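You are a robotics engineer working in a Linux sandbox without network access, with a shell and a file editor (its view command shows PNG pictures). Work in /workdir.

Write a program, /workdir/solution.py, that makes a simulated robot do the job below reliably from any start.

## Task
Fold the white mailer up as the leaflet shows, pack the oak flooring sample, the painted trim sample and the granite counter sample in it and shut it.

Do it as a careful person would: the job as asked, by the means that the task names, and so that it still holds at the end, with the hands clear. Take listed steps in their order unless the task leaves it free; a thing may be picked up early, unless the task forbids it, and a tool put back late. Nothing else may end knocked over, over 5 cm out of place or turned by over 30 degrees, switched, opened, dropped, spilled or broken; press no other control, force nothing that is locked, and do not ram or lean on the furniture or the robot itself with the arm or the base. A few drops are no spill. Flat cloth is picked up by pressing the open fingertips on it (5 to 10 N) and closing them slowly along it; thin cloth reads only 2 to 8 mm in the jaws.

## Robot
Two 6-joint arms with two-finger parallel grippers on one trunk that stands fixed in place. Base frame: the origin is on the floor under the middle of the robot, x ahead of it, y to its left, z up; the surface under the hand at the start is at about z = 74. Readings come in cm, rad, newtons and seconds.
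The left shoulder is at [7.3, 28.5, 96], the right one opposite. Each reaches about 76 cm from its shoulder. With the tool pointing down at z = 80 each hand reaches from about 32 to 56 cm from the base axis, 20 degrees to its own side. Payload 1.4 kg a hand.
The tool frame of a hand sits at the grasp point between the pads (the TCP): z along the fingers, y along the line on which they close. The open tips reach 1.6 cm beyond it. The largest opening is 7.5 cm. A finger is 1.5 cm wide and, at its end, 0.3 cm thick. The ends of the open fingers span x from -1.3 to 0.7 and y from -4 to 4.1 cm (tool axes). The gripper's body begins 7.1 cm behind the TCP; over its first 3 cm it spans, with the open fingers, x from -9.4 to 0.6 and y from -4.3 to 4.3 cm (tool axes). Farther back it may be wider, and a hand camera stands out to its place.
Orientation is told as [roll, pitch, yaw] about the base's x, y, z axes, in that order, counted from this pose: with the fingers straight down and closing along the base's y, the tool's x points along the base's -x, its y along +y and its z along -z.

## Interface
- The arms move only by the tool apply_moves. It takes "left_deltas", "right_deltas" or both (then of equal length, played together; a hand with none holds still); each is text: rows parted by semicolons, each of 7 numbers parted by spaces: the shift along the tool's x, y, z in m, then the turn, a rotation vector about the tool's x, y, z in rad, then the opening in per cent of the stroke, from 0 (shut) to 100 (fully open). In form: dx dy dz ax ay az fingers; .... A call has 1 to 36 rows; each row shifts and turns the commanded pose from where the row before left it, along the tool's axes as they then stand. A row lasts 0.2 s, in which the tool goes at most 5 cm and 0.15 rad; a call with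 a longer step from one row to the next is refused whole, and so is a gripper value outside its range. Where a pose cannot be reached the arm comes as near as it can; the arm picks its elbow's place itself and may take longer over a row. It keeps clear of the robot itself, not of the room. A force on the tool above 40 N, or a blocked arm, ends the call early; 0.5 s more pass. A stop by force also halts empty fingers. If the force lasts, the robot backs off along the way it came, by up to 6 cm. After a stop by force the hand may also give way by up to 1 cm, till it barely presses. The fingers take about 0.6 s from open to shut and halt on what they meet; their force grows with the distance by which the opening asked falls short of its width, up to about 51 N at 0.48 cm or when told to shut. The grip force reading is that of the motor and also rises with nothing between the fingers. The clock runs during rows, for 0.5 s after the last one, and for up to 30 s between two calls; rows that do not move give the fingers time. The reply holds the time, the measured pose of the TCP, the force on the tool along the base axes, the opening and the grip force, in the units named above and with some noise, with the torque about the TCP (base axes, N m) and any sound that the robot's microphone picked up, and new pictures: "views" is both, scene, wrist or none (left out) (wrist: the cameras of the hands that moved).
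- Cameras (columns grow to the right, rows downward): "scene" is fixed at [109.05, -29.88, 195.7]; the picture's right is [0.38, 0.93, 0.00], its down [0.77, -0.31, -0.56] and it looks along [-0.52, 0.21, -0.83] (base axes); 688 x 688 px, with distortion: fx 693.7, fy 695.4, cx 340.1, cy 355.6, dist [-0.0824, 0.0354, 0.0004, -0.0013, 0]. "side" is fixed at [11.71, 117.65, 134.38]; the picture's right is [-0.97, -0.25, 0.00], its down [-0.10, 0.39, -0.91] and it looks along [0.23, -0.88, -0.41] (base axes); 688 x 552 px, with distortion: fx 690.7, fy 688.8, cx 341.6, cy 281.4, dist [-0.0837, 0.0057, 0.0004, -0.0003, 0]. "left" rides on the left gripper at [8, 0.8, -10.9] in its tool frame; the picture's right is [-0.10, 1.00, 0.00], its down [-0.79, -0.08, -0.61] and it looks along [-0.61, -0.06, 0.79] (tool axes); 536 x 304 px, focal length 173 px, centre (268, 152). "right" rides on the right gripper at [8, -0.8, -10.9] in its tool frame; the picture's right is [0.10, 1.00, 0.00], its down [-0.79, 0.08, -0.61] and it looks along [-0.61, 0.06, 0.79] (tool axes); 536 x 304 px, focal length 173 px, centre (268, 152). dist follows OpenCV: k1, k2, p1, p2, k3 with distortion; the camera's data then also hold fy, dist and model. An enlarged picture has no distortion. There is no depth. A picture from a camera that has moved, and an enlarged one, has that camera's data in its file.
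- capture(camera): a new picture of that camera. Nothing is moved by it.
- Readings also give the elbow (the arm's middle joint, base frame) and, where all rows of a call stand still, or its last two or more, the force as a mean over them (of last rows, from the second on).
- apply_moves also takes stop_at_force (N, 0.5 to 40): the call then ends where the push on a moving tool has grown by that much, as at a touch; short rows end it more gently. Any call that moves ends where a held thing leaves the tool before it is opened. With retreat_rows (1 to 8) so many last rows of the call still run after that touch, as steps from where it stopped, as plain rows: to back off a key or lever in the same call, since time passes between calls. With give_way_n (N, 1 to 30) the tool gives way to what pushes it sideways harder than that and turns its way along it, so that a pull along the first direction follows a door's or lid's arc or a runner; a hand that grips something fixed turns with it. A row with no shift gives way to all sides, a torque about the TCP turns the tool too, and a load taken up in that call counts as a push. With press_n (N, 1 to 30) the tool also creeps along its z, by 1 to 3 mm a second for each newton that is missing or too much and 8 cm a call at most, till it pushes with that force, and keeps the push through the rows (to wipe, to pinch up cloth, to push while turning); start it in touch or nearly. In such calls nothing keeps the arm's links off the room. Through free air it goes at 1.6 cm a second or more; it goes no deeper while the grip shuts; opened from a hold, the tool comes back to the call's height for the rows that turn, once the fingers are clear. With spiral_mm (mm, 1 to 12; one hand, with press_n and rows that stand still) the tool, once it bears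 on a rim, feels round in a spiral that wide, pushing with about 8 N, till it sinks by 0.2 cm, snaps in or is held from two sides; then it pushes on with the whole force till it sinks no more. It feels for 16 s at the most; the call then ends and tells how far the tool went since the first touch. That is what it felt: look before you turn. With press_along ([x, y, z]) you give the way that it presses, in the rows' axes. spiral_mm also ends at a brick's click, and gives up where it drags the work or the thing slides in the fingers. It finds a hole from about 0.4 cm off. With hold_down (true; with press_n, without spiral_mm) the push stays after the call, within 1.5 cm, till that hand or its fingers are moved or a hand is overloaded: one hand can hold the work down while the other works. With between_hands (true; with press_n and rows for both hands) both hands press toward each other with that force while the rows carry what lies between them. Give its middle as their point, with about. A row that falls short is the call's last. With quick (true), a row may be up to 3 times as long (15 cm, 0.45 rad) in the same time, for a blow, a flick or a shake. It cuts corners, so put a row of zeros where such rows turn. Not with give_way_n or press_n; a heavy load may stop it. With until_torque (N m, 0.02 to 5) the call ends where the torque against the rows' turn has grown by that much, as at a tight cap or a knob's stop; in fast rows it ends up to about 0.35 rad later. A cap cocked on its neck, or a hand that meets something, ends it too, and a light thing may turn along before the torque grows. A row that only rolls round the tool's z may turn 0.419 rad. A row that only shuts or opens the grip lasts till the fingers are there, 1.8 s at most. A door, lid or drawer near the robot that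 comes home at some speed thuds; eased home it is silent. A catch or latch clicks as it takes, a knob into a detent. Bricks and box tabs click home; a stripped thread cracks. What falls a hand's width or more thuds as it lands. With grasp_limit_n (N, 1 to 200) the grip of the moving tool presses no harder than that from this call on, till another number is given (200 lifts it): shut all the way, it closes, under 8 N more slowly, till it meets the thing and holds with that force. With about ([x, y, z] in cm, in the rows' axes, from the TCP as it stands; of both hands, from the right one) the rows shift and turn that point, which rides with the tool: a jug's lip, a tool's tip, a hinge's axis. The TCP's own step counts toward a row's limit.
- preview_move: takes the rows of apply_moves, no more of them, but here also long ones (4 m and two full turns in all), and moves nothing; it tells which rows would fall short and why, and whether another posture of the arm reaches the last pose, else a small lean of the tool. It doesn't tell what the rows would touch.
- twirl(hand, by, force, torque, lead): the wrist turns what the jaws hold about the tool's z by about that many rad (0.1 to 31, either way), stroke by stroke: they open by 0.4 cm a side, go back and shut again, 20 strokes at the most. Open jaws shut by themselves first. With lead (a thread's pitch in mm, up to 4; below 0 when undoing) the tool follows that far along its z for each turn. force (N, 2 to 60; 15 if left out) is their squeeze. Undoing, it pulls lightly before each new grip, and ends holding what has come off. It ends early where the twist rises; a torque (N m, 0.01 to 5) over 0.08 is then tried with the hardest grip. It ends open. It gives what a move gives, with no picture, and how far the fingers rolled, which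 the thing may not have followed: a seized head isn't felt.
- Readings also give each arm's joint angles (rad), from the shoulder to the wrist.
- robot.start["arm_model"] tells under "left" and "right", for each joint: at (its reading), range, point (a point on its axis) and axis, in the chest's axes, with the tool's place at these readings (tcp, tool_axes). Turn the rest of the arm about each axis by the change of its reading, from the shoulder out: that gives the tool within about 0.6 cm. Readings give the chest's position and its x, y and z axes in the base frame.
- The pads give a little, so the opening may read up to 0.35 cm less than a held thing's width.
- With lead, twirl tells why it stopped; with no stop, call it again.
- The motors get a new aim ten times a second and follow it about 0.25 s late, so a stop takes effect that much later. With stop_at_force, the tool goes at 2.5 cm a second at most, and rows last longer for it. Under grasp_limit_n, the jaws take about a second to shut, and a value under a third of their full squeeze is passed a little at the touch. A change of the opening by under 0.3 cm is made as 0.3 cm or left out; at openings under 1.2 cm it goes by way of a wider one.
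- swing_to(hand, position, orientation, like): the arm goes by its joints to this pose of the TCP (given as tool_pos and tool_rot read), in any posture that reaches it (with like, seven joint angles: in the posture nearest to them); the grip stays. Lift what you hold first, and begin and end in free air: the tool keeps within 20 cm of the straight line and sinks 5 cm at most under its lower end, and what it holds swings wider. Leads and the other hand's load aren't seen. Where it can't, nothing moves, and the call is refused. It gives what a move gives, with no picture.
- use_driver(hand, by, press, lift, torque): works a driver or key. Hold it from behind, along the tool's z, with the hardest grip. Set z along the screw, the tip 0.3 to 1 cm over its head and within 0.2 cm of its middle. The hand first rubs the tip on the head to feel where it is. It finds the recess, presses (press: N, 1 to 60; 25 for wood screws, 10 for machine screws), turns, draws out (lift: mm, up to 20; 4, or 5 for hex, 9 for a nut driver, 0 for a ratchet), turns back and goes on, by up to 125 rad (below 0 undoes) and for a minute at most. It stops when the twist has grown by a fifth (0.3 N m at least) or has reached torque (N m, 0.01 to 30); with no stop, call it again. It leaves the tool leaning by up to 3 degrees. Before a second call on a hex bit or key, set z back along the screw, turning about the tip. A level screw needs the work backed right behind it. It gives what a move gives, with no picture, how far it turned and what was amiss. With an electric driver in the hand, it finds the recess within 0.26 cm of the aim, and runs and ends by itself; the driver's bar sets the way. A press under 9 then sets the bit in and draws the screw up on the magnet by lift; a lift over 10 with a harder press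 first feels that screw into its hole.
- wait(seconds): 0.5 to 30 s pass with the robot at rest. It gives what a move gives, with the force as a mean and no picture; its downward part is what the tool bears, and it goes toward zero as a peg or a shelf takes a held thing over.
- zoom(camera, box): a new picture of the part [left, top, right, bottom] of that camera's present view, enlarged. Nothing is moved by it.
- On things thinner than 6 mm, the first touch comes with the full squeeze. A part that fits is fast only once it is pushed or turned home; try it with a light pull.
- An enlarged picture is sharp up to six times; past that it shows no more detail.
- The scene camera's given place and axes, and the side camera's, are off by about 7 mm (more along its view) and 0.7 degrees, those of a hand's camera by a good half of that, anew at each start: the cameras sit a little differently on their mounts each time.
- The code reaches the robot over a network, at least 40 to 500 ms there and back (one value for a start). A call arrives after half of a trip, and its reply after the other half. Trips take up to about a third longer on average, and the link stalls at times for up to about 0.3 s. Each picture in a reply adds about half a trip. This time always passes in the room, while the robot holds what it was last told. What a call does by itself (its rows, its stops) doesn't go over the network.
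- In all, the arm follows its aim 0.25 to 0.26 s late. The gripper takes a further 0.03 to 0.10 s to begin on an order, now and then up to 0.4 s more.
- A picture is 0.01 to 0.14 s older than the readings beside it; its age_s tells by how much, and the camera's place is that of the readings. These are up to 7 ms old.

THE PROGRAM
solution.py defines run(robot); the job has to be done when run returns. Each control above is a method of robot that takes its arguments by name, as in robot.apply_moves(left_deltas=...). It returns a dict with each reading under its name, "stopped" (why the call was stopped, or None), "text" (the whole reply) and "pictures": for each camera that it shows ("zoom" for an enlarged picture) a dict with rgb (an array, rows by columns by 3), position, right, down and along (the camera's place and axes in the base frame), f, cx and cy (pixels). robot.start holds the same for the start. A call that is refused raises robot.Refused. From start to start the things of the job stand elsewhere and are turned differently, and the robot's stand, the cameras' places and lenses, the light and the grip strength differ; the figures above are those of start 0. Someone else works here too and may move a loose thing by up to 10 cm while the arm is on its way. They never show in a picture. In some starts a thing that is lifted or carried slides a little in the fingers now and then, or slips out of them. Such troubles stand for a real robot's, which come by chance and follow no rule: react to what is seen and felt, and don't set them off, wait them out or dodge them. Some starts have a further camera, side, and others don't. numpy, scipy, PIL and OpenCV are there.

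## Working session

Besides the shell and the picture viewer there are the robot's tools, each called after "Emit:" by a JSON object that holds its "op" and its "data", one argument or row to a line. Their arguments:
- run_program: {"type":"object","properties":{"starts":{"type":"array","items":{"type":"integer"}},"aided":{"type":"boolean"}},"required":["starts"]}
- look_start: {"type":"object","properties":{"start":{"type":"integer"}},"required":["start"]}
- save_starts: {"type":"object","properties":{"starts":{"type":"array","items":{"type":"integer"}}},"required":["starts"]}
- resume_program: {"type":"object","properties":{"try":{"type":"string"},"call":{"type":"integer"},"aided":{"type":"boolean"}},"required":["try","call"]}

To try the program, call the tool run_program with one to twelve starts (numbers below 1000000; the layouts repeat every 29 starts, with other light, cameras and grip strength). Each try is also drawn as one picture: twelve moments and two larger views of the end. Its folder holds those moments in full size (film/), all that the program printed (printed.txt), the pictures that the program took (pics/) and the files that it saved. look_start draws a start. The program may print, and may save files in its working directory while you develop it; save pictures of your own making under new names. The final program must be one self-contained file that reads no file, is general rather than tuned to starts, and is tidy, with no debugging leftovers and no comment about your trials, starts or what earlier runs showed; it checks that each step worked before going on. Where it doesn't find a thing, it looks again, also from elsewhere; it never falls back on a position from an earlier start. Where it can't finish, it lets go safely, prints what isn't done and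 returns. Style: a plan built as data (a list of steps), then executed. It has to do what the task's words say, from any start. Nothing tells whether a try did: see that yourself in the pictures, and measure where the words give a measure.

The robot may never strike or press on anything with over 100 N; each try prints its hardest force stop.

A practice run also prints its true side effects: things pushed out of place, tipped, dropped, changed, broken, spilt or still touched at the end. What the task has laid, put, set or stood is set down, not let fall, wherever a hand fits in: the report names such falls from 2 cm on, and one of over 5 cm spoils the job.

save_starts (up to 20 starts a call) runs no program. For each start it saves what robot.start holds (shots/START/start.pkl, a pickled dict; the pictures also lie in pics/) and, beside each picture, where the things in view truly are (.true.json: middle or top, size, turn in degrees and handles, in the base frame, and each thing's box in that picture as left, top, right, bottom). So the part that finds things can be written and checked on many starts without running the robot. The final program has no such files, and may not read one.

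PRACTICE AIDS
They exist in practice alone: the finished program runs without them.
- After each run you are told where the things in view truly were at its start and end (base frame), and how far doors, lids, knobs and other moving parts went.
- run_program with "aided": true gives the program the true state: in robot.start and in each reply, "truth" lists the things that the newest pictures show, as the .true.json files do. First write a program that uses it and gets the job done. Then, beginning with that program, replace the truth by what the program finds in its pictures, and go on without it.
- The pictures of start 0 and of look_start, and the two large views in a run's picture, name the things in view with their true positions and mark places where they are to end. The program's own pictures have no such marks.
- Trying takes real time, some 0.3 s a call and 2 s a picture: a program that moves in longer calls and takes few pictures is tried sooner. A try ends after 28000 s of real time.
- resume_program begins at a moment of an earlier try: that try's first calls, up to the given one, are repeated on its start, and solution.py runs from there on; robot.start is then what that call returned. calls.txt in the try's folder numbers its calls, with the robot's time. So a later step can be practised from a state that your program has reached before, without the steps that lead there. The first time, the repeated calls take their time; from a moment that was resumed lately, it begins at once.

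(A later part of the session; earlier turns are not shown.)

```bash
cd /workdir/dev; cat src/50_steps.py
```

```text
# ---------------------------------------------------------------- the steps

class Job(Hands):
    locked = {}

    def slide_to(self, place):
        """Drags the blank by a fingertip on each side wall."""
        turn, at, start = tool(-65, 10, 0), (0, 13), self.eyes.place.copy()
        places = np.linspace(start, place, 2 + int(np.linalg.norm((place - start) * [1, 1, 0.25]) / 1.2))
        paths = {}
        for side in SIDES:
            keys = [self.key(side, (*at, CARD), turn, push=-8 * Z, pace=2, place=p) for p in places]
            pull = unit(keys[-1].position - keys[0].position + 1e-6)
            paths[side] = [*self.press_keys(side, at, turn, 8), *(k._replace(push=k.push + 6 * pull) for k in keys[1:]),
                           keys[-1]._replace(push=keys[-1].push + 7 * pull),
                           *[self.key(side, (*at, CARD), turn, place=place)] * 2, self.key(side, (*at, 4), turn, place=place)]
        self.reach({side: keys[0] for side, keys in paths.items()})
        self.rig.move({side: keys[1:] for side, keys in paths.items()})
        self.eyes.look('slid')

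    def lift_back_ear(self, side, attempt=0):
        self.lift_edge(side, (8.4 - 0.5 * attempt, 9), 4.85, self.eyes.angle[sided(side, "back ear")], (16, 20, 13)[attempt % 3])
        self.eyes.look('ear lifted')

    def fold_back_ear(self, side):
        turn, hinge = tool(0, 12, 25), vec(8.4, 9, 0.15)
        self.arrive(side, self.key(side, hinge + (0, 6, 6), turn), self.floor_hold(-side), 7)
        self.move(side, self.key(side, hinge + (0, 6, 1), turn, pace=2),
                  *self.crease(side, hinge, Y, Z, 3.6, turn, 30, 172, 1.6, 2, 1.2), self.key(side, hinge + (0, 0, 8), turn))
        self.eyes.look('ear folded')

    def inner_rise(self, side):
        return sum(self.eyes.angle[sided(side, name)] for name in ("outer wall", "wall top", "inner wall"))

    def lift_inner_wall(self, side, attempt=0):
        self.lift_edge(side, (0, 16.9), 6.9, self.inner_rise(side), (15, 19, 12)[attempt % 3])
        self.eyes.look('inner lifted')

    def flap_key(self, side, angle, along, gap, pitch=0, slide=0, **more):
        """The key with the jaws on an inner wall that stands at an angle, with the floor tipped about its front crease."""
        tip, hinge = about(Y, -pitch), vec(-5.4, 0, 0.15)
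        at = vec(2, 16.9 + along * cos(angle), 0.4 + along * sin(angle))
        return self.key(side, hinge + tip @ (at - hinge) + slide * X, tip @ tool(0, 0, 90 - angle), gap, **more)

    def take_inner_wall(self, side):
        angle = np.clip(self.inner_rise(side) + 8, 46, 80)
        self.arrive(side, self.flap_key(side, angle, 9.5, 4), self.floor_hold(-side), 11)
        self.move(side, self.flap_key(side, angle, 2.9, 4, pace=1.6), *[self.flap_key(side, angle, 2.4, 0)] * 3,
                  *(self.flap_key(side, a, 2.4, 0, push=-2 * Z) for a in np.linspace(angle, 80, 4)[1:]), grasp_limit_n=60)
        self.eyes.look('flap gripped')

    def crease_front_wall(self, side):
        """Tips the floor forward by a side flap, so that the table bends the front wall."""
        top, slide = 72, 44 - (self.eyes.place[0] - 5.4)
        keys = [self.flap_key(side, 80, 2.4, 0, pitch, min(slide, 3 * sin(2 * pitch) + 33 * (1 - cos(pitch))), push=-3 * Z, pace=1.8)
                for pitch in np.linspace(0, top, 13)]
        self.rest(-side)
        self.move(side, *keys, *keys[-1:] * 5)
        self.eyes.look('tipped')
        self.move(side, *keys[::-1])
        self.let_go(side, 3, 8 * Z + 1.5 * Y)
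        self.eyes.look('front creased')

    def fold_front_wall(self, side):
        turn, hinge = tool(-90, 30, 0), vec(-5.4, 5, 0.15)
        keys = self.crease(side, hinge, -X, Z, 5, turn, self.eyes.angle["front wall"], 155, 5.0, 3, 2)
        edge = hinge - 7.06 * cos(self.eyes.angle["front wall"]) * X
        self.arrive(side, self.key(side, edge + (-1.8, 0, 7.5), turn), self.press_keys(-side, (4.2, 4), tool(-10, 5, 24), 21), 10)
        self.move(side, self.key(side, edge + (-1.8, 0, 1.2), turn, pace=2), *keys[:-2])
        self.eyes.look('front over')
        self.move(side, *keys[-2:], self.key(side, hinge + (0, 0, 10), turn))
        self.eyes.look('front folded')

    def take_back_ear(self, side, goal):
        """Grips a back ear and gives the keys that take the back wall to an angle by it."""
        def key(angle, gap, back=0, **more):
            turn = tool(0, 5 + angle - wall)
            along, out = 4.2, 2.3
            at = vec(5.4 + along * cos(angle) - out * sin(angle), 9, 0.15 + along * sin(angle) + out * cos(angle))
            return self.key(side, at - back * turn[:, 2], turn, gap, **more)

        wall = self.eyes.angle["back wall"]
        self.reach({side: key(wall, 4, 5)})
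        self.eyes.look('over ear')
        wall = self.eyes.angle["back wall"]
        self.move(side, key(wall, 4, 4), key(wall, 4, pace=1.5), key(wall, 0), key(wall, 0), grasp_limit_n=60)
        return [key(angle, 0, push=-(3 + angle / 20) * Z, pace=1) for angle in np.linspace(wall, goal, 2 + int((goal - wall) / 7))]

    def wall_key(self, side, height, gap, **more):
        """The key with the jaws over the upright front wall's top edge."""
        return self.key(side, (-5.4, 6, height), tool(-90, 42), gap, **more)

    def hold_front_wall(self, side):
        self.reach({side: self.wall_key(side, 10, 5)})
        self.move(side, self.wall_key(side, 5.2, 5, pace=2), *[self.wall_key(side, 5.2, 0)] * 2,
                  self.wall_key(side, 5.2, 0, push=-7 * Z), grasp_limit_n=40)
        self.eyes.look('wall held')

    def release_front_wall(self, side):
        self.let_go(side, 3, 6 * Z + 3 * Y)
        self.eyes.look('released')

    def fold_front_ear(self, side):
        turn, hinge = tool(-90, 46, 8), vec(-5.7, 9, 4.2)
        self.reach({side: self.key(side, hinge + (-2.5, 3.4, 6), turn)})
        self.move(side, self.key(side, hinge + (-2.5, 3.4, 0), turn, pace=2),
                  *self.crease(side, hinge, Y, X, 3.4, turn, 0, 160, 2.0, 1.5), self.key(side, hinge + (3, 3, 6), turn))
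        self.eyes.look('front ear')

    def raise_back_wall(self):
        self.move(LEFT, *self.take_back_ear(LEFT, 48))
        self.eyes.look('back half')
        self.release_front_wall(RIGHT)
        stroke = self.take_back_ear(RIGHT, 90)
        self.eyes.look('both')
        before = self.eyes.place.copy()
        self.carry(SIDES, vec(38, 0.7 * before[1], 0))
        stroke = [self.moved(key, before, self.eyes.place) for key in stroke]
        self.let_go(LEFT, 4, 6 * Z - 3 * X)
        self.move(LEFT, self.scoop_key(LEFT, 24, 12, 10, 48, pace=4))
        self.eyes.look('left off')
        self.move(RIGHT, *stroke)
        self.eyes.look('back held')

    def scoop_key(self, side, y, z, lean, bank, gap=0, **more):
        """The key with the inner finger's tip at a point of the side's cross-section."""
        return self.key(side, (0.8, y, z), about(X, -bank) @ tool(0, lean), gap, -1, **{"pace": 1.2, **more})

    def raise_side(self, side):
        edge = 16.9 + 6.9 * cos(self.inner_rise(side))
        self.reach({side: self.scoop_key(side, edge + 2.5, 3.5, 10, 48)}, 10)
        self.move(side, *(self.scoop_key(side, *point) for point in (
            (edge + 1, 0.9, 10, 48), (20.7, 0.9, 10, 48), (20.2, 3.6, 12, 48), (18.6, 5.8, 16, 48), (16.6, 7.6, 22, 48),
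            (14.2, 9.2, 30, 48, 3), (11.2, 10.2, 38, 48, 7), (8.5, 10.6, 42, 48, 7.5), (6, 10, 42, 50, 6.2))))
        self.eyes.look('outer up')

    def ridge_key(self, side, z, gap, force=0, **more):
        return self.key(side, (1.5, 9, z), tool(0, 42), gap, push=-force * Z, **more)

    def roll_side(self, side):
        self.move(side, *(self.scoop_key(side, y, z, 42, bank, gap) for y, z, bank, gap in (
            (4.8, 8.3, 34, 5.8), (4.4, 6.3, 16, 5.4), (5.2, 4.6, 5, 4.4))))
        self.eyes.look('inner down')
        self.clamp_side(side)

    def clamp_side(self, side):
        self.move(side, self.ridge_key(side, 3.2, 3, pace=1), self.ridge_key(side, 2.9, 1.8, 8), *[self.ridge_key(side, 2.9, 1.7, 10)] * 2, grasp_limit_n=25)
        self.eyes.look('clamped')

    def push_front_wall(self, side):
        turn, hinge, wall = tool(-90, 40), vec(-5.4, 3, 0.15), self.eyes.angle["front wall"]
        self.reach({side: self.key(side, hinge + (-7.5, 0, 5), turn)}, 10)
        self.move(side, *self.crease(side, hinge, -X, Z, 5, turn, wall - 10, 93, 0.4, 3)[:-2])
        self.eyes.look('front up')

    def leave_front_wall(self, side):
        self.move(side, self.key(side, (-9, 3, 5), tool(-90, 40)), self.key(side, (-9, 6, 11), tool(-90, 40)))
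        self.eyes.look('front left')

    def seat_side(self, side):
        for gap, force in ((1.7, 18), (1.3, 14), (0.95, 14), (0.95, 24), (0.5, 14), (1.4, 26), (0, 20)):
            self.move(side, *[self.ridge_key(side, 2.45, gap, force)] * 3)
            heard = 'click' in self.rig.reply['text']
            log('     seat', gap, force, 'grip', self.rig.reply[NAME[side] + '_gripper_force'], heard)
            self.eyes.look('pushed')
            if heard: break
        self.locked[side] = heard or self.eyes.angle[sided(side, "wall top")] > 84
        self.move(side, *[self.ridge_key(side, 2.45, 0.6 if self.locked[side] else 1.5, 15 if self.locked[side] else 6)] * 2)

    def release_back_ear(self):
        self.let_go(RIGHT, 2, 6 * Z)
        self.eyes.look('ear let go')

    def release_side(self, side):
        self.let_go(side, 3, 8 * Z - 2 * X)
        self.eyes.look('side let go')

    def pack(self, name, layer):
        t = self.eyes.samples[name]; width = t['size'][1]
        side = LEFT if (about(Z, -self.eyes.place[2]) @ (vec(*t['centre']) - vec(*self.eyes.place[:2], 0)))[1] > 0 else RIGHT
        arm = self.rig.arms[side]

        def grip(place, lean, height, gap, **more):
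            return self.key(side, (0, 0, 0.35 + 0.55 * sin(lean) + height), tool(-90, lean), gap, place=place, **more)

        def ease(place, lean):
            return min(0.25, *(arm.solve(*grip(place, lean, height, 0)[:2])[1] for height in (0, 5))) - lean / 1000

        place, lean = max(((vec(*t['centre'][:2], t['yaw'] + turn), lean) for turn in (90, -90) for lean in (25, 32, 40)), key=lambda c: ease(*c))
        log('     ', name, side, place, lean, ease(place, lean))
        if ease(place, lean) < 0:
            raise Trouble("out of reach")
        axes, origin = self.frame(side)
        x, y, _ = axes.T @ (vec(*place[:2], 0) - origin)
        over = grip(place, lean, 4, FULL_GAP)
        self.reach({side: over._replace(position=over.position + max(0, 28 - y) * axes[:, 1] * (x > 0)), -side: self.rest_key(-side)}, 10)
        self.move(side, over)
        self.move(side, grip(place, lean, 0, FULL_GAP, pace=1.3), *[grip(place, lean, 0, 0)] * 3, grasp_limit_n=60)
        self.eyes.look('gripped')
        floor = CARD + 1.6 * layer
        beside = self.key(side, (-1, 23, 11), tool(-90, lean))
        axes, origin = self.frame(side)
        x, y, _ = axes.T @ (vec(*place[:2], 0) - origin)
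        wide = grip(place, lean, 5, 0)
        wide = wide._replace(position=wide.position + max(0, 28 - y) * axes[:, 1] * (x > 0))
        self.move(side, grip(place, lean, 3, 0, pace=1.5), wide, *arm.swing(wide, beside), grip(None, lean, 10.5, 0))
        self.eyes.look('over box')
        self.move(side, grip(None, lean, floor + 1, 0, pace=1.8), grip(None, lean, floor, 0, pace=0.6), grip(None, lean, floor, 0, push=-3 * Z))
        self.eyes.look('set down')
        self.move(side, *[grip(None, lean, floor, width + 0.7)] * 4, grip(None, lean, 11, width + 0.7, pace=2), beside._replace(gap=width + 0.7))
        self.eyes.look('packed')

    def on_lid(self, tilt, bend, beyond, y):
        """A point on the tuck, or for `beyond` below 0 on the lid, with the lid tilted forward from upright."""
        angle = tilt + bend * (beyond > 0)
        hinge = vec(5.4 + 7.06 * cos(self.eyes.angle["back wall"]), y, 7.2)
        return hinge + 10.39 * vec(-sin(tilt), 0, cos(tilt)) + beyond * vec(-sin(angle), 0, cos(angle))

    def lid_tilt(self):
        return self.eyes.angle["back wall"] + self.eyes.angle["lid"] - 90

    def fold_tuck(self):
        def clamp(tilt, y, gap, **more):
            return self.key(RIGHT, self.on_lid(tilt, 0, -3.2, y), about(Y, -tilt) @ tool(-89, 73), gap, **more)

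        def key(bend, radius=4.4, y=5, **more):
            return self.key(LEFT, self.on_lid(0, bend, radius, y), tool(-78, 72), **{"pace": 1.4, **more})

        tilt = self.lid_tilt()
        behind = tilt * 3.4 + self.eyes.angle["tuck"] - 40
        self.reach({LEFT: key(behind, 5, 13, pace=3), RIGHT: clamp(tilt, 16, 5)}, 18)
        self.move(RIGHT, clamp(tilt, 6.8, 5, pace=2), *[clamp(tilt, 6.8, 0)] * 3, clamp(0, 6.8, 0, push=-5 * Z), grasp_limit_n=40)
        self.eyes.look('lid held')
        self.move(LEFT, key(behind, 5, pace=2), *(key(bend) for bend in (*range(-10, 140, 20), *[140] * 5)))
        self.eyes.look('tuck over')
        self.move(LEFT, key(110), key(80), key(60, 6, 13, pace=3), self.wing_key(LEFT, -15, 10, 1))
        self.eyes.look('tuck folded')

    def release_lid(self):
        self.let_go(RIGHT, 3, 9 * Y + 3 * Z)
        self.move(RIGHT, self.wing_key(RIGHT, -15, 10, 1))
        self.eyes.look('lid let go')

    def wing_key(self, side, angle, radius, gap, **more):
        """The key with the jaws' front finger at an angle round a wing's hinge."""
        turn = tool(np.interp(angle, (60, 140), (-78, -89)), 70)
        return self.key(side, (5.4 - radius * sin(angle), 8.2 + radius * cos(angle), 12.2), turn, gap, -1, **more)

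    def fold_wing(self, side):
        self.move(side, self.wing_key(side, -15, 8, 1), self.wing_key(side, -20, 4.2, 1),
                  *(self.wing_key(side, angle, radius, gap, pace=1.2) for angle, radius, gap in (
                      (10, 4.2, 0), (35, 4.2, 2), (60, 4.2, 5), (85, 4, 6), (110, 3.6, 6), (130, 3.4, 5))))
        self.eyes.look('wing swept')
        self.move(side, self.wing_key(side, 160, 3, 2.4, pace=1), *[self.wing_key(side, 174, 3, 0)] * 3, grasp_limit_n=15)
        self.eyes.look('wing pinched')

    def release_wings(self):
        self.rig.wait(2)
        self.rig.move({side: [self.wing_key(side, 130, 3.4, 5, pace=1.5), self.wing_key(side, 90, 4, 6), self.wing_key(side, 30, 9, 6)] for side in SIDES})
        self.eyes.look('wings let go')

    def shut_lid(self):
        def straddle(tilt, bend, y=5.3, slack=0, down=3.3, **more):
            ends = self.on_lid(tilt, bend, -3.3, y), self.on_lid(tilt, bend, down, y)
            fingers, span = tool(-78, 70)[:, 2], ends[0] - ends[1]
            span = span - Y * (span @ fingers) / fingers[1]
            turn = np.column_stack([cross(unit(span), fingers), unit(span), fingers])
            gap = min(FULL_GAP, np.linalg.norm(span) + 0.35 + slack)
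            return self.key(LEFT, sum(ends) / 2 - (0.55 + slack / 2) * turn[:, 0], turn, gap, **more)

        def press(tilt, roll, lean, gap=FULL_GAP, **more):
            turn = tool(-78, lean) @ about(Z, roll)
            return self.key(LEFT, self.on_lid(tilt, 0, -3.3, 5.3) + 0.15 * Z - 0.55 * turn[:, 0], turn, gap, 1, **more)

        tilt, bend = self.lid_tilt(), self.eyes.angle["tuck"]
        self.rig.move({LEFT: [straddle(tilt, bend, 13, 2)], RIGHT: [self.wing_key(RIGHT, 30, 14, 6)]})
        self.rig.settle(LEFT)
        self.eyes.look('by lid')
        self.move(LEFT, straddle(tilt, bend, slack=2, pace=2), straddle(tilt, bend),
                  *(straddle(t, max(b, bend), pace=1.2) for t, b in ((12, 85), (24, 100), (36, 112), (47, 118))))
        self.eyes.look('lid 47')
        self.move(LEFT, *(straddle(t, b, down=d, pace=0.8) for t, b, d in ((55, 120, 3.3), (63, 118, 3), (70, 110, 2.2))))
        self.eyes.look('lid 63')
        self.move(LEFT, press(74, 10, 66, 5.5, pace=0.8), press(82, -5, 58, pace=0.8), press(90, -10, 45, pace=0.8),
                  *[press(90, -10, 45, push=-7 * Z)] * 8)
        self.eyes.look('lid down')
        self.move(LEFT, press(90, -10, 45), self.key(LEFT, (-3, 8, 14), tool(-78, 45), FULL_GAP, pace=1.5))
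        self.eyes.look('lid let go')
        self.rig.wait(3)
        self.eyes.look('end')
```

```bash
cd /workdir/dev; cat exp/head.py exp/e20.py exp/e19.py; cat t.py a.py b.py c.py pre.py build.sh lg.sh
```

```text
import pickle, traceback
np.set_printoptions(suppress=True, precision=2, linewidth=200)
def log(*a):
    open('log.txt', 'a').write(' '.join(str(x) for x in a) + '\n')
STARTS = {0:(31.9,-15.1),1:(27.4,-9.0),2:(28.7,-6.6),3:(29.7,3.5),4:(31.4,-7.4),5:(41.1,-4.9),6:(46.6,-1.5),7:(36.2,-7.3),8:(27.7,2.4),9:(42.3,-3.1),10:(38.4,-13.7),11:(42.4,-3.4),12:(43.0,-4.9),13:(39.1,-1.0),14:(41.3,10.7),15:(27.5,-10.3),16:(44.5,0.8),17:(42.9,-3.2),18:(44.2,-13.9),19:(36.2,-24.5),20:(46.0,8.7),21:(42.6,-1.4),22:(42.2,9.3),23:(42.8,-4.4),24:(41.0,3.7),25:(39.4,3.9),26:(38.7,8.5),27:(33.1,4.4),28:(34.7,-6.1)}
def which(place): return min(STARTS, key=lambda s: np.hypot(*(vec(*STARTS[s]) - place[:2])))
class Tap:
    """Records every call."""
    def __init__(s, robot): s.r = robot; s.start = robot.start; s.Refused = robot.Refused; s.n = 0; s.rec = []; s.keep('start', {}, robot.start)
    def keep(s, name, kw, r):
        s.rec.append((name, kw, {k: v for k, v in r.items() if k != 'pictures'}, {c: {**p, 'rgb': cv2.imencode('.png', p['rgb'])[1]} for c, p in r.get('pictures', {}).items() if c != 'zoom'}))
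    def dump(s): pickle.dump(s.rec, open('rec.pkl', 'wb'))
    def __getattr__(s, name):
        if name == 'snap': raise AttributeError(name)
        f = getattr(s.r, name)
        def call(**kw):
            r = f(**kw); s.n += 1; s.keep(name, kw, r)
            extra = [l for l in r['text'].split('\n') if not l.startswith(('t:', 'left_', 'right_', 'chest', 'truth')) and 'pics/' not in l and 'joints allow' not in l and l.strip()]
            if extra and name not in ('zoom', 'capture'): log('   call', s.n, '|'.join(extra)[:230])
            return r
        return call
HOLDING = ('carry', 'rock_back', 'take_front_wall', 'fold_front_wall', 'hold_front_wall', 'fold_front_ear', 'raise_back_wall', 'roll_side', 'clamp_side', 'push_front_wall', 'leave_front_wall', 'raise_side', 'seat_side', 'release_back_ear', 'fold_wing', 'release_lid', 'pack')
states = {}
def play(J, steps):
    troubles = 0
    for step in steps:
        check = step[-1] if callable(step[-1]) else None
        name, *a = step[:-1] if check else step
        if name == 'slide_to' and check(): continue
        for attempt in range(4):
            log('==', name, a, 'call', J.rig.robot.n)
            states[J.rig.robot.n] = ({s: {**m.__dict__, 'key': tuple(m.key)} for s, m in J.rig.arms.items()}, J.eyes.place.copy(), dict(J.eyes.angle), dict(J.eyes.samples))
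            pickle.dump(states, open('states.pkl', 'wb'))
            try: getattr(J, name)(*a, *([attempt] if name.startswith('lift') else []))
            except Trouble as e:
                log('TROUBLE', e)
                for s in SIDES: log('   ', NAME[s], J.tip(s), J.rig.arms[s].force, J.rig.arms[s].joints)
                J.eyes.look('TROUBLE'); J.rig.robot.dump()
                if str(e) != 'out of reach':
                    troubles += 1
                    if troubles > 5 or name in HOLDING: return
                    try:
                        for s in SIDES: J.let_go(s, 3, 8 * Z + 3 * Y)
                    except Trouble as e: return log('TROUBLE again', e)
                    if not check and attempt < 1: continue
            except Exception: log(traceback.format_exc()); J.rig.robot.dump(); return
            J.rig.robot.dump()
            if not check or check(): break
        else:
            if name != 'slide_to': return log('GAVE UP')
    return True
def run(robot):
    rig = Rig(Tap(robot)); J = Job(rig, Eyes(rig)); s = which(J.eyes.place); log('start', s, J.eyes.place); A = J.eyes.angle
    goal = vec(*{24: (37, 1, 0), 25: (37, 2, 0), 9: (39, -2, 0), 7: (36, -7, 0), 2: (34.3, -9.7, 0), 13: (36, -2, 0), 28: (36, -6, 0), 0: (35, -11, 2), 6: (38, -3, 0)}[s])
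    plan = [('slide_to', goal, lambda: np.linalg.norm((J.eyes.place - goal) * [1, .5, .25]) < 1.0)]
    for d in SIDES:
        plan += [('lift_back_ear', d, lambda d=d: A[sided(d, 'back ear')] > 16), ('fold_back_ear', d), ('lift_inner_wall', d, lambda d=d: J.inner_rise(d) > 23)]
    plan += [('rock_back',), ('take_front_wall',), ('fold_front_wall',), ('fold_front_ear', -1), ('hold_front_wall', -1), ('release_front_wall', 1), ('fold_front_ear', 1), ('raise_back_wall',)]
    plan += [('raise_side', 1, lambda: A['left outer wall'] > 60), ('roll_side', 1), ('seat_side', 1), ('release_back_ear',)]
    if not play(J, plan): return
    if not J.locked[1] and not play(J, [('push_front_wall', -1), ('seat_side', 1), ('leave_front_wall', -1)]): return
    if not J.locked[1]:
        play(J, [('release_side', 1)])
        return log('left not locked')
    if not play(J, [('raise_side', -1, lambda: A['right outer wall'] > 60), ('roll_side', -1), ('seat_side', -1), ('carry', SIDES, vec(38, 0, 0)), ('release_side', 1), ('release_side', -1)]): return
    if min(A['left outer wall'], A['right outer wall']) < 80: return log('sides not locked')
    plan = [('pack', n, i) for i, n in enumerate(('oak flooring sample', 'painted trim sample', 'granite counter sample'))]
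    plan += [('fold_tuck',), ('fold_wing', 1), ('release_lid',), ('fold_wing', -1), ('release_wings',), ('shut_lid',)]
    play(J, plan)
def run(robot):
    rig = Rig(Tap(robot)); J = Job(rig, Eyes(rig)); restore(J); A = J.eyes.angle
    J.steady = lambda: J.move(1, J.wall_key(1, 3.6, 2.4, 2), J.wall_key(1, 3.6, 2.4, 2), grasp_limit_n=25)
    play(J, [('steady',), ('release_back_ear',), ('push_front_wall', -1)])
    plan = [('clamp_side', 1), ('seat_side', 1), ('leave_front_wall', -1)]
    play(J, plan)
    if A['left wall top'] < 70: return log('left not locked')
    play(J, [('raise_side', -1, lambda: A['right outer wall'] > 60), ('roll_side', -1), ('seat_side', -1), ('release_side', 1), ('release_side', -1, lambda: True)])
    if min(A['left outer wall'], A['right outer wall']) < 80: return log('sides not locked')
    plan = [('pack', n, i) for i, n in enumerate(('oak flooring sample', 'painted trim sample', 'granite counter sample'))]
    plan += [('fold_tuck',), ('fold_wing', 1), ('release_lid',), ('fold_wing', -1), ('release_wings',), ('shut_lid',)]
    play(J, plan)
"""usage in scripts: from t import *; J=job(state or box...)"""
import sys,os,time,glob; sys.path.insert(0,'/workdir/dev')
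import sim
from sim import pickle
def log(*a): print(*a)
def source(vis=False): return ''.join(open(f).read() for f in sorted(glob.glob('/workdir/dev/src/[1-5]*.py')) if ('truth' in f)<=(not vis) and ('eyes' in f)<=vis)
exec(source(os.environ.get('VIS')=='1'))
np.set_printoptions(suppress=True,precision=2,linewidth=200)
def job(state=None,**kw):
    r=sim.Robot(**kw)
    if state:
        r.load(open('/workdir/dev/st/%s.pk'%state,'rb').read()); r.start=r.reply('both')
    rig=Rig(r); J=Job(rig,Eyes(rig))
    if state:
        for s,a in pickle.load(open('/workdir/dev/st/%s.arm'%state,'rb')).items(): a['key']=Key(*a['key']); rig.arms[s].__dict__.update(a)
    return J,r
def keep(J,name):
    os.makedirs('/workdir/dev/st',exist_ok=True); open('/workdir/dev/st/%s.pk'%name,'wb').write(J.rig.robot.save())
    pickle.dump({s:{**a.__dict__,'key':tuple(a.key)} for s,a in J.rig.arms.items()},open('/workdir/dev/st/%s.arm'%name,'wb'))
def do(J,name,*a):
    r=J.rig.robot; r.hits={}; r.near={}; t=r.d.time
    try: getattr(J,name)(*a)
    except Trouble as e: print('TROUBLE',e,[v for k,v in J.rig.reply.items() if 'reach' in k]); r.snap('TROUBLE'); return False
    finally:
        H={}
        for (a_,b),v in r.hits.items(): k=a_[0]+a_[2:] if a_[1] in 'pn' else a_; H[k+'>'+b]=max(H.get(k+'>'+b,0),v)
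        print('==',name,a,'%.0fs'%(r.d.time-t),' '.join('%s:%s/%s/%s@%s'%(k,*v) for k,v in r.near.items()),'|',' '.join('%s %.0f'%x for x in H.items() if x[1]>.2))
    return True
from t import *
box=eval(sys.argv[1]) if len(sys.argv)>1 else (37,-2,0)
J,r=job(box=box,edge=16 if box[0]<36 else 26)
for st in [('lift_back_ear',1),('fold_back_ear',1),('lift_inner_wall',1),('lift_back_ear',-1),('fold_back_ear',-1),('lift_inner_wall',-1)]: do(J,*st)
keep(J,'ears%d'%box[0])
from t import *
J,r=job(sys.argv[1],edge=float(sys.argv[2])); r.every=1
for st in eval(sys.argv[3]):
    if not do(J,*st): break
if len(sys.argv)>4: keep(J,sys.argv[4])
r.sheet(cols=6,size=300,film=r.film[::1+len(r.film)//24])
from t import *
J,r=job('ears34',edge=16)
side=-1; angle=47
J.arrive(side, J.flap_key(side, angle, 9.5, 4), J.floor_hold(-side), 11); J.eyes.look('a')
J.move(side, J.flap_key(side, angle, 2.9, 4, pace=1.6)); J.eyes.look('b'); print(r.touching())
J.move(side,*[J.flap_key(side, angle, 2.4, 0)] * 3, grasp_limit_n=60); J.eyes.look('c'); print(r.touching(),J.tip(side))
for a in (58,69,80):
    J.move(side,J.flap_key(side, a, 2.4, 0, push=-2 * Z)); J.eyes.look('d'); print(r.touching(),J.tip(side))
r.sheet(cols=3,size=500,views=((-20,20),))
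"""pre-flight: runs the built solution.py on the stand-in. usage: [RES=RUN:CALL] pre.py x y heading edge"""
import sys,os,pickle; sys.path.insert(0,'/workdir/dev'); import sim, numpy as np, mujoco
os.makedirs('/tmp/pre',exist_ok=True); os.chdir('/tmp/pre'); os.system('rm -f /tmp/pre/*')
a=[float(x) for x in sys.argv[1:]]
if os.environ.get('RES'):
    run,call=os.environ['RES'].split(':'); A,place,ang,S=pickle.load(open('/workdir/runs/%s/states.pkl'%run,'rb'))[int(call)]
    r=sim.Robot(box=place,edge=a[-1],samples={n:(*t['centre'][:2],t['yaw'],max(0,t['centre'][2]-74.8)) for n,t in S.items()})
    N={'fear':'front ear','bear':'back ear','outer':'outer wall','top':'wall top','inner':'inner wall','wing':'wing','front':'front wall','back':'back wall','lid':'lid','tuck':'tuck'}
    for i,n in enumerate(r.cn):
        v=ang[N[n] if n in N else {'L':'left ','R':'right '}[n[-1]]+N[n[:-1]]]; r.d.qpos[r.cq[i]]=np.radians(v); r.emax[i]=abs(v); r.set[i]=v if 'ear' in n or n=='front' or v<25 else .55*v
    for s,h in((1,'left'),(-1,'right')):
        r.d.qpos[r.qi[h]]=A[s]['joints']; r.d.qpos[r.fq[h]]=A[s]['gap']/200+.0006; r.cmd[h]=A[s]['told']; r.aim[h]=r.K[h].ik(*r.cmd[h])[0]; r.servo[h]=r.aim[h].copy(); r.g[h]=r.gs[h]=A[s]['key'][2]; r.lim[h]=8 if A[s]['gap']>.5 else 35
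    mujoco.mj_forward(r.m,r.d); r.tick(5); r.start=r.reply('both')
else: r=sim.Robot(box=a[:3],edge=a[3])
r.every=float(os.environ.get('FILM',0))
g={'__name__':'sol'}; exec(open('/workdir/solution.py').read(),g); g['run'](r)
os.system('cut -c1-170 log.txt | grep -v "^     " | tail -%s'%os.environ.get('N','12')); print(r.near)
if r.film: r.sheet(cols=6,size=320,film=r.film[::1+len(r.film)//37])
#!/bin/bash
# usage: build.sh [exp/state.py] exp/NAME.py   (aided experiment)
cd /workdir/dev; cat src/10_model.py src/20_arm.py src/30_truth.py src/40_hands.py src/5*.py exp/head.py $@ > ../solution.py; python3 -m py_compile ../solution.py && wc -l ../solution.py
#!/bin/bash
# usage: lg.sh 008_start7  -> one line per look
python3 - "$@" <<'P'
import sys,re
t=open('/workdir/runs/%s/log.txt'%sys.argv[1]).read()
t=t.replace(' \n         ',' | ').replace('np.float64','')
t=re.sub(r'\[\s+','[',t); t=re.sub(r'  +',' ',t); t=re.sub(r'\.(\s|\])',r'\1',t)
if len(sys.argv)>2 and sys.argv[2]=='s': t=re.sub(r' \| .*','',t)
print('\n'.join(l[:260] for l in t.split('\n')))
P
```

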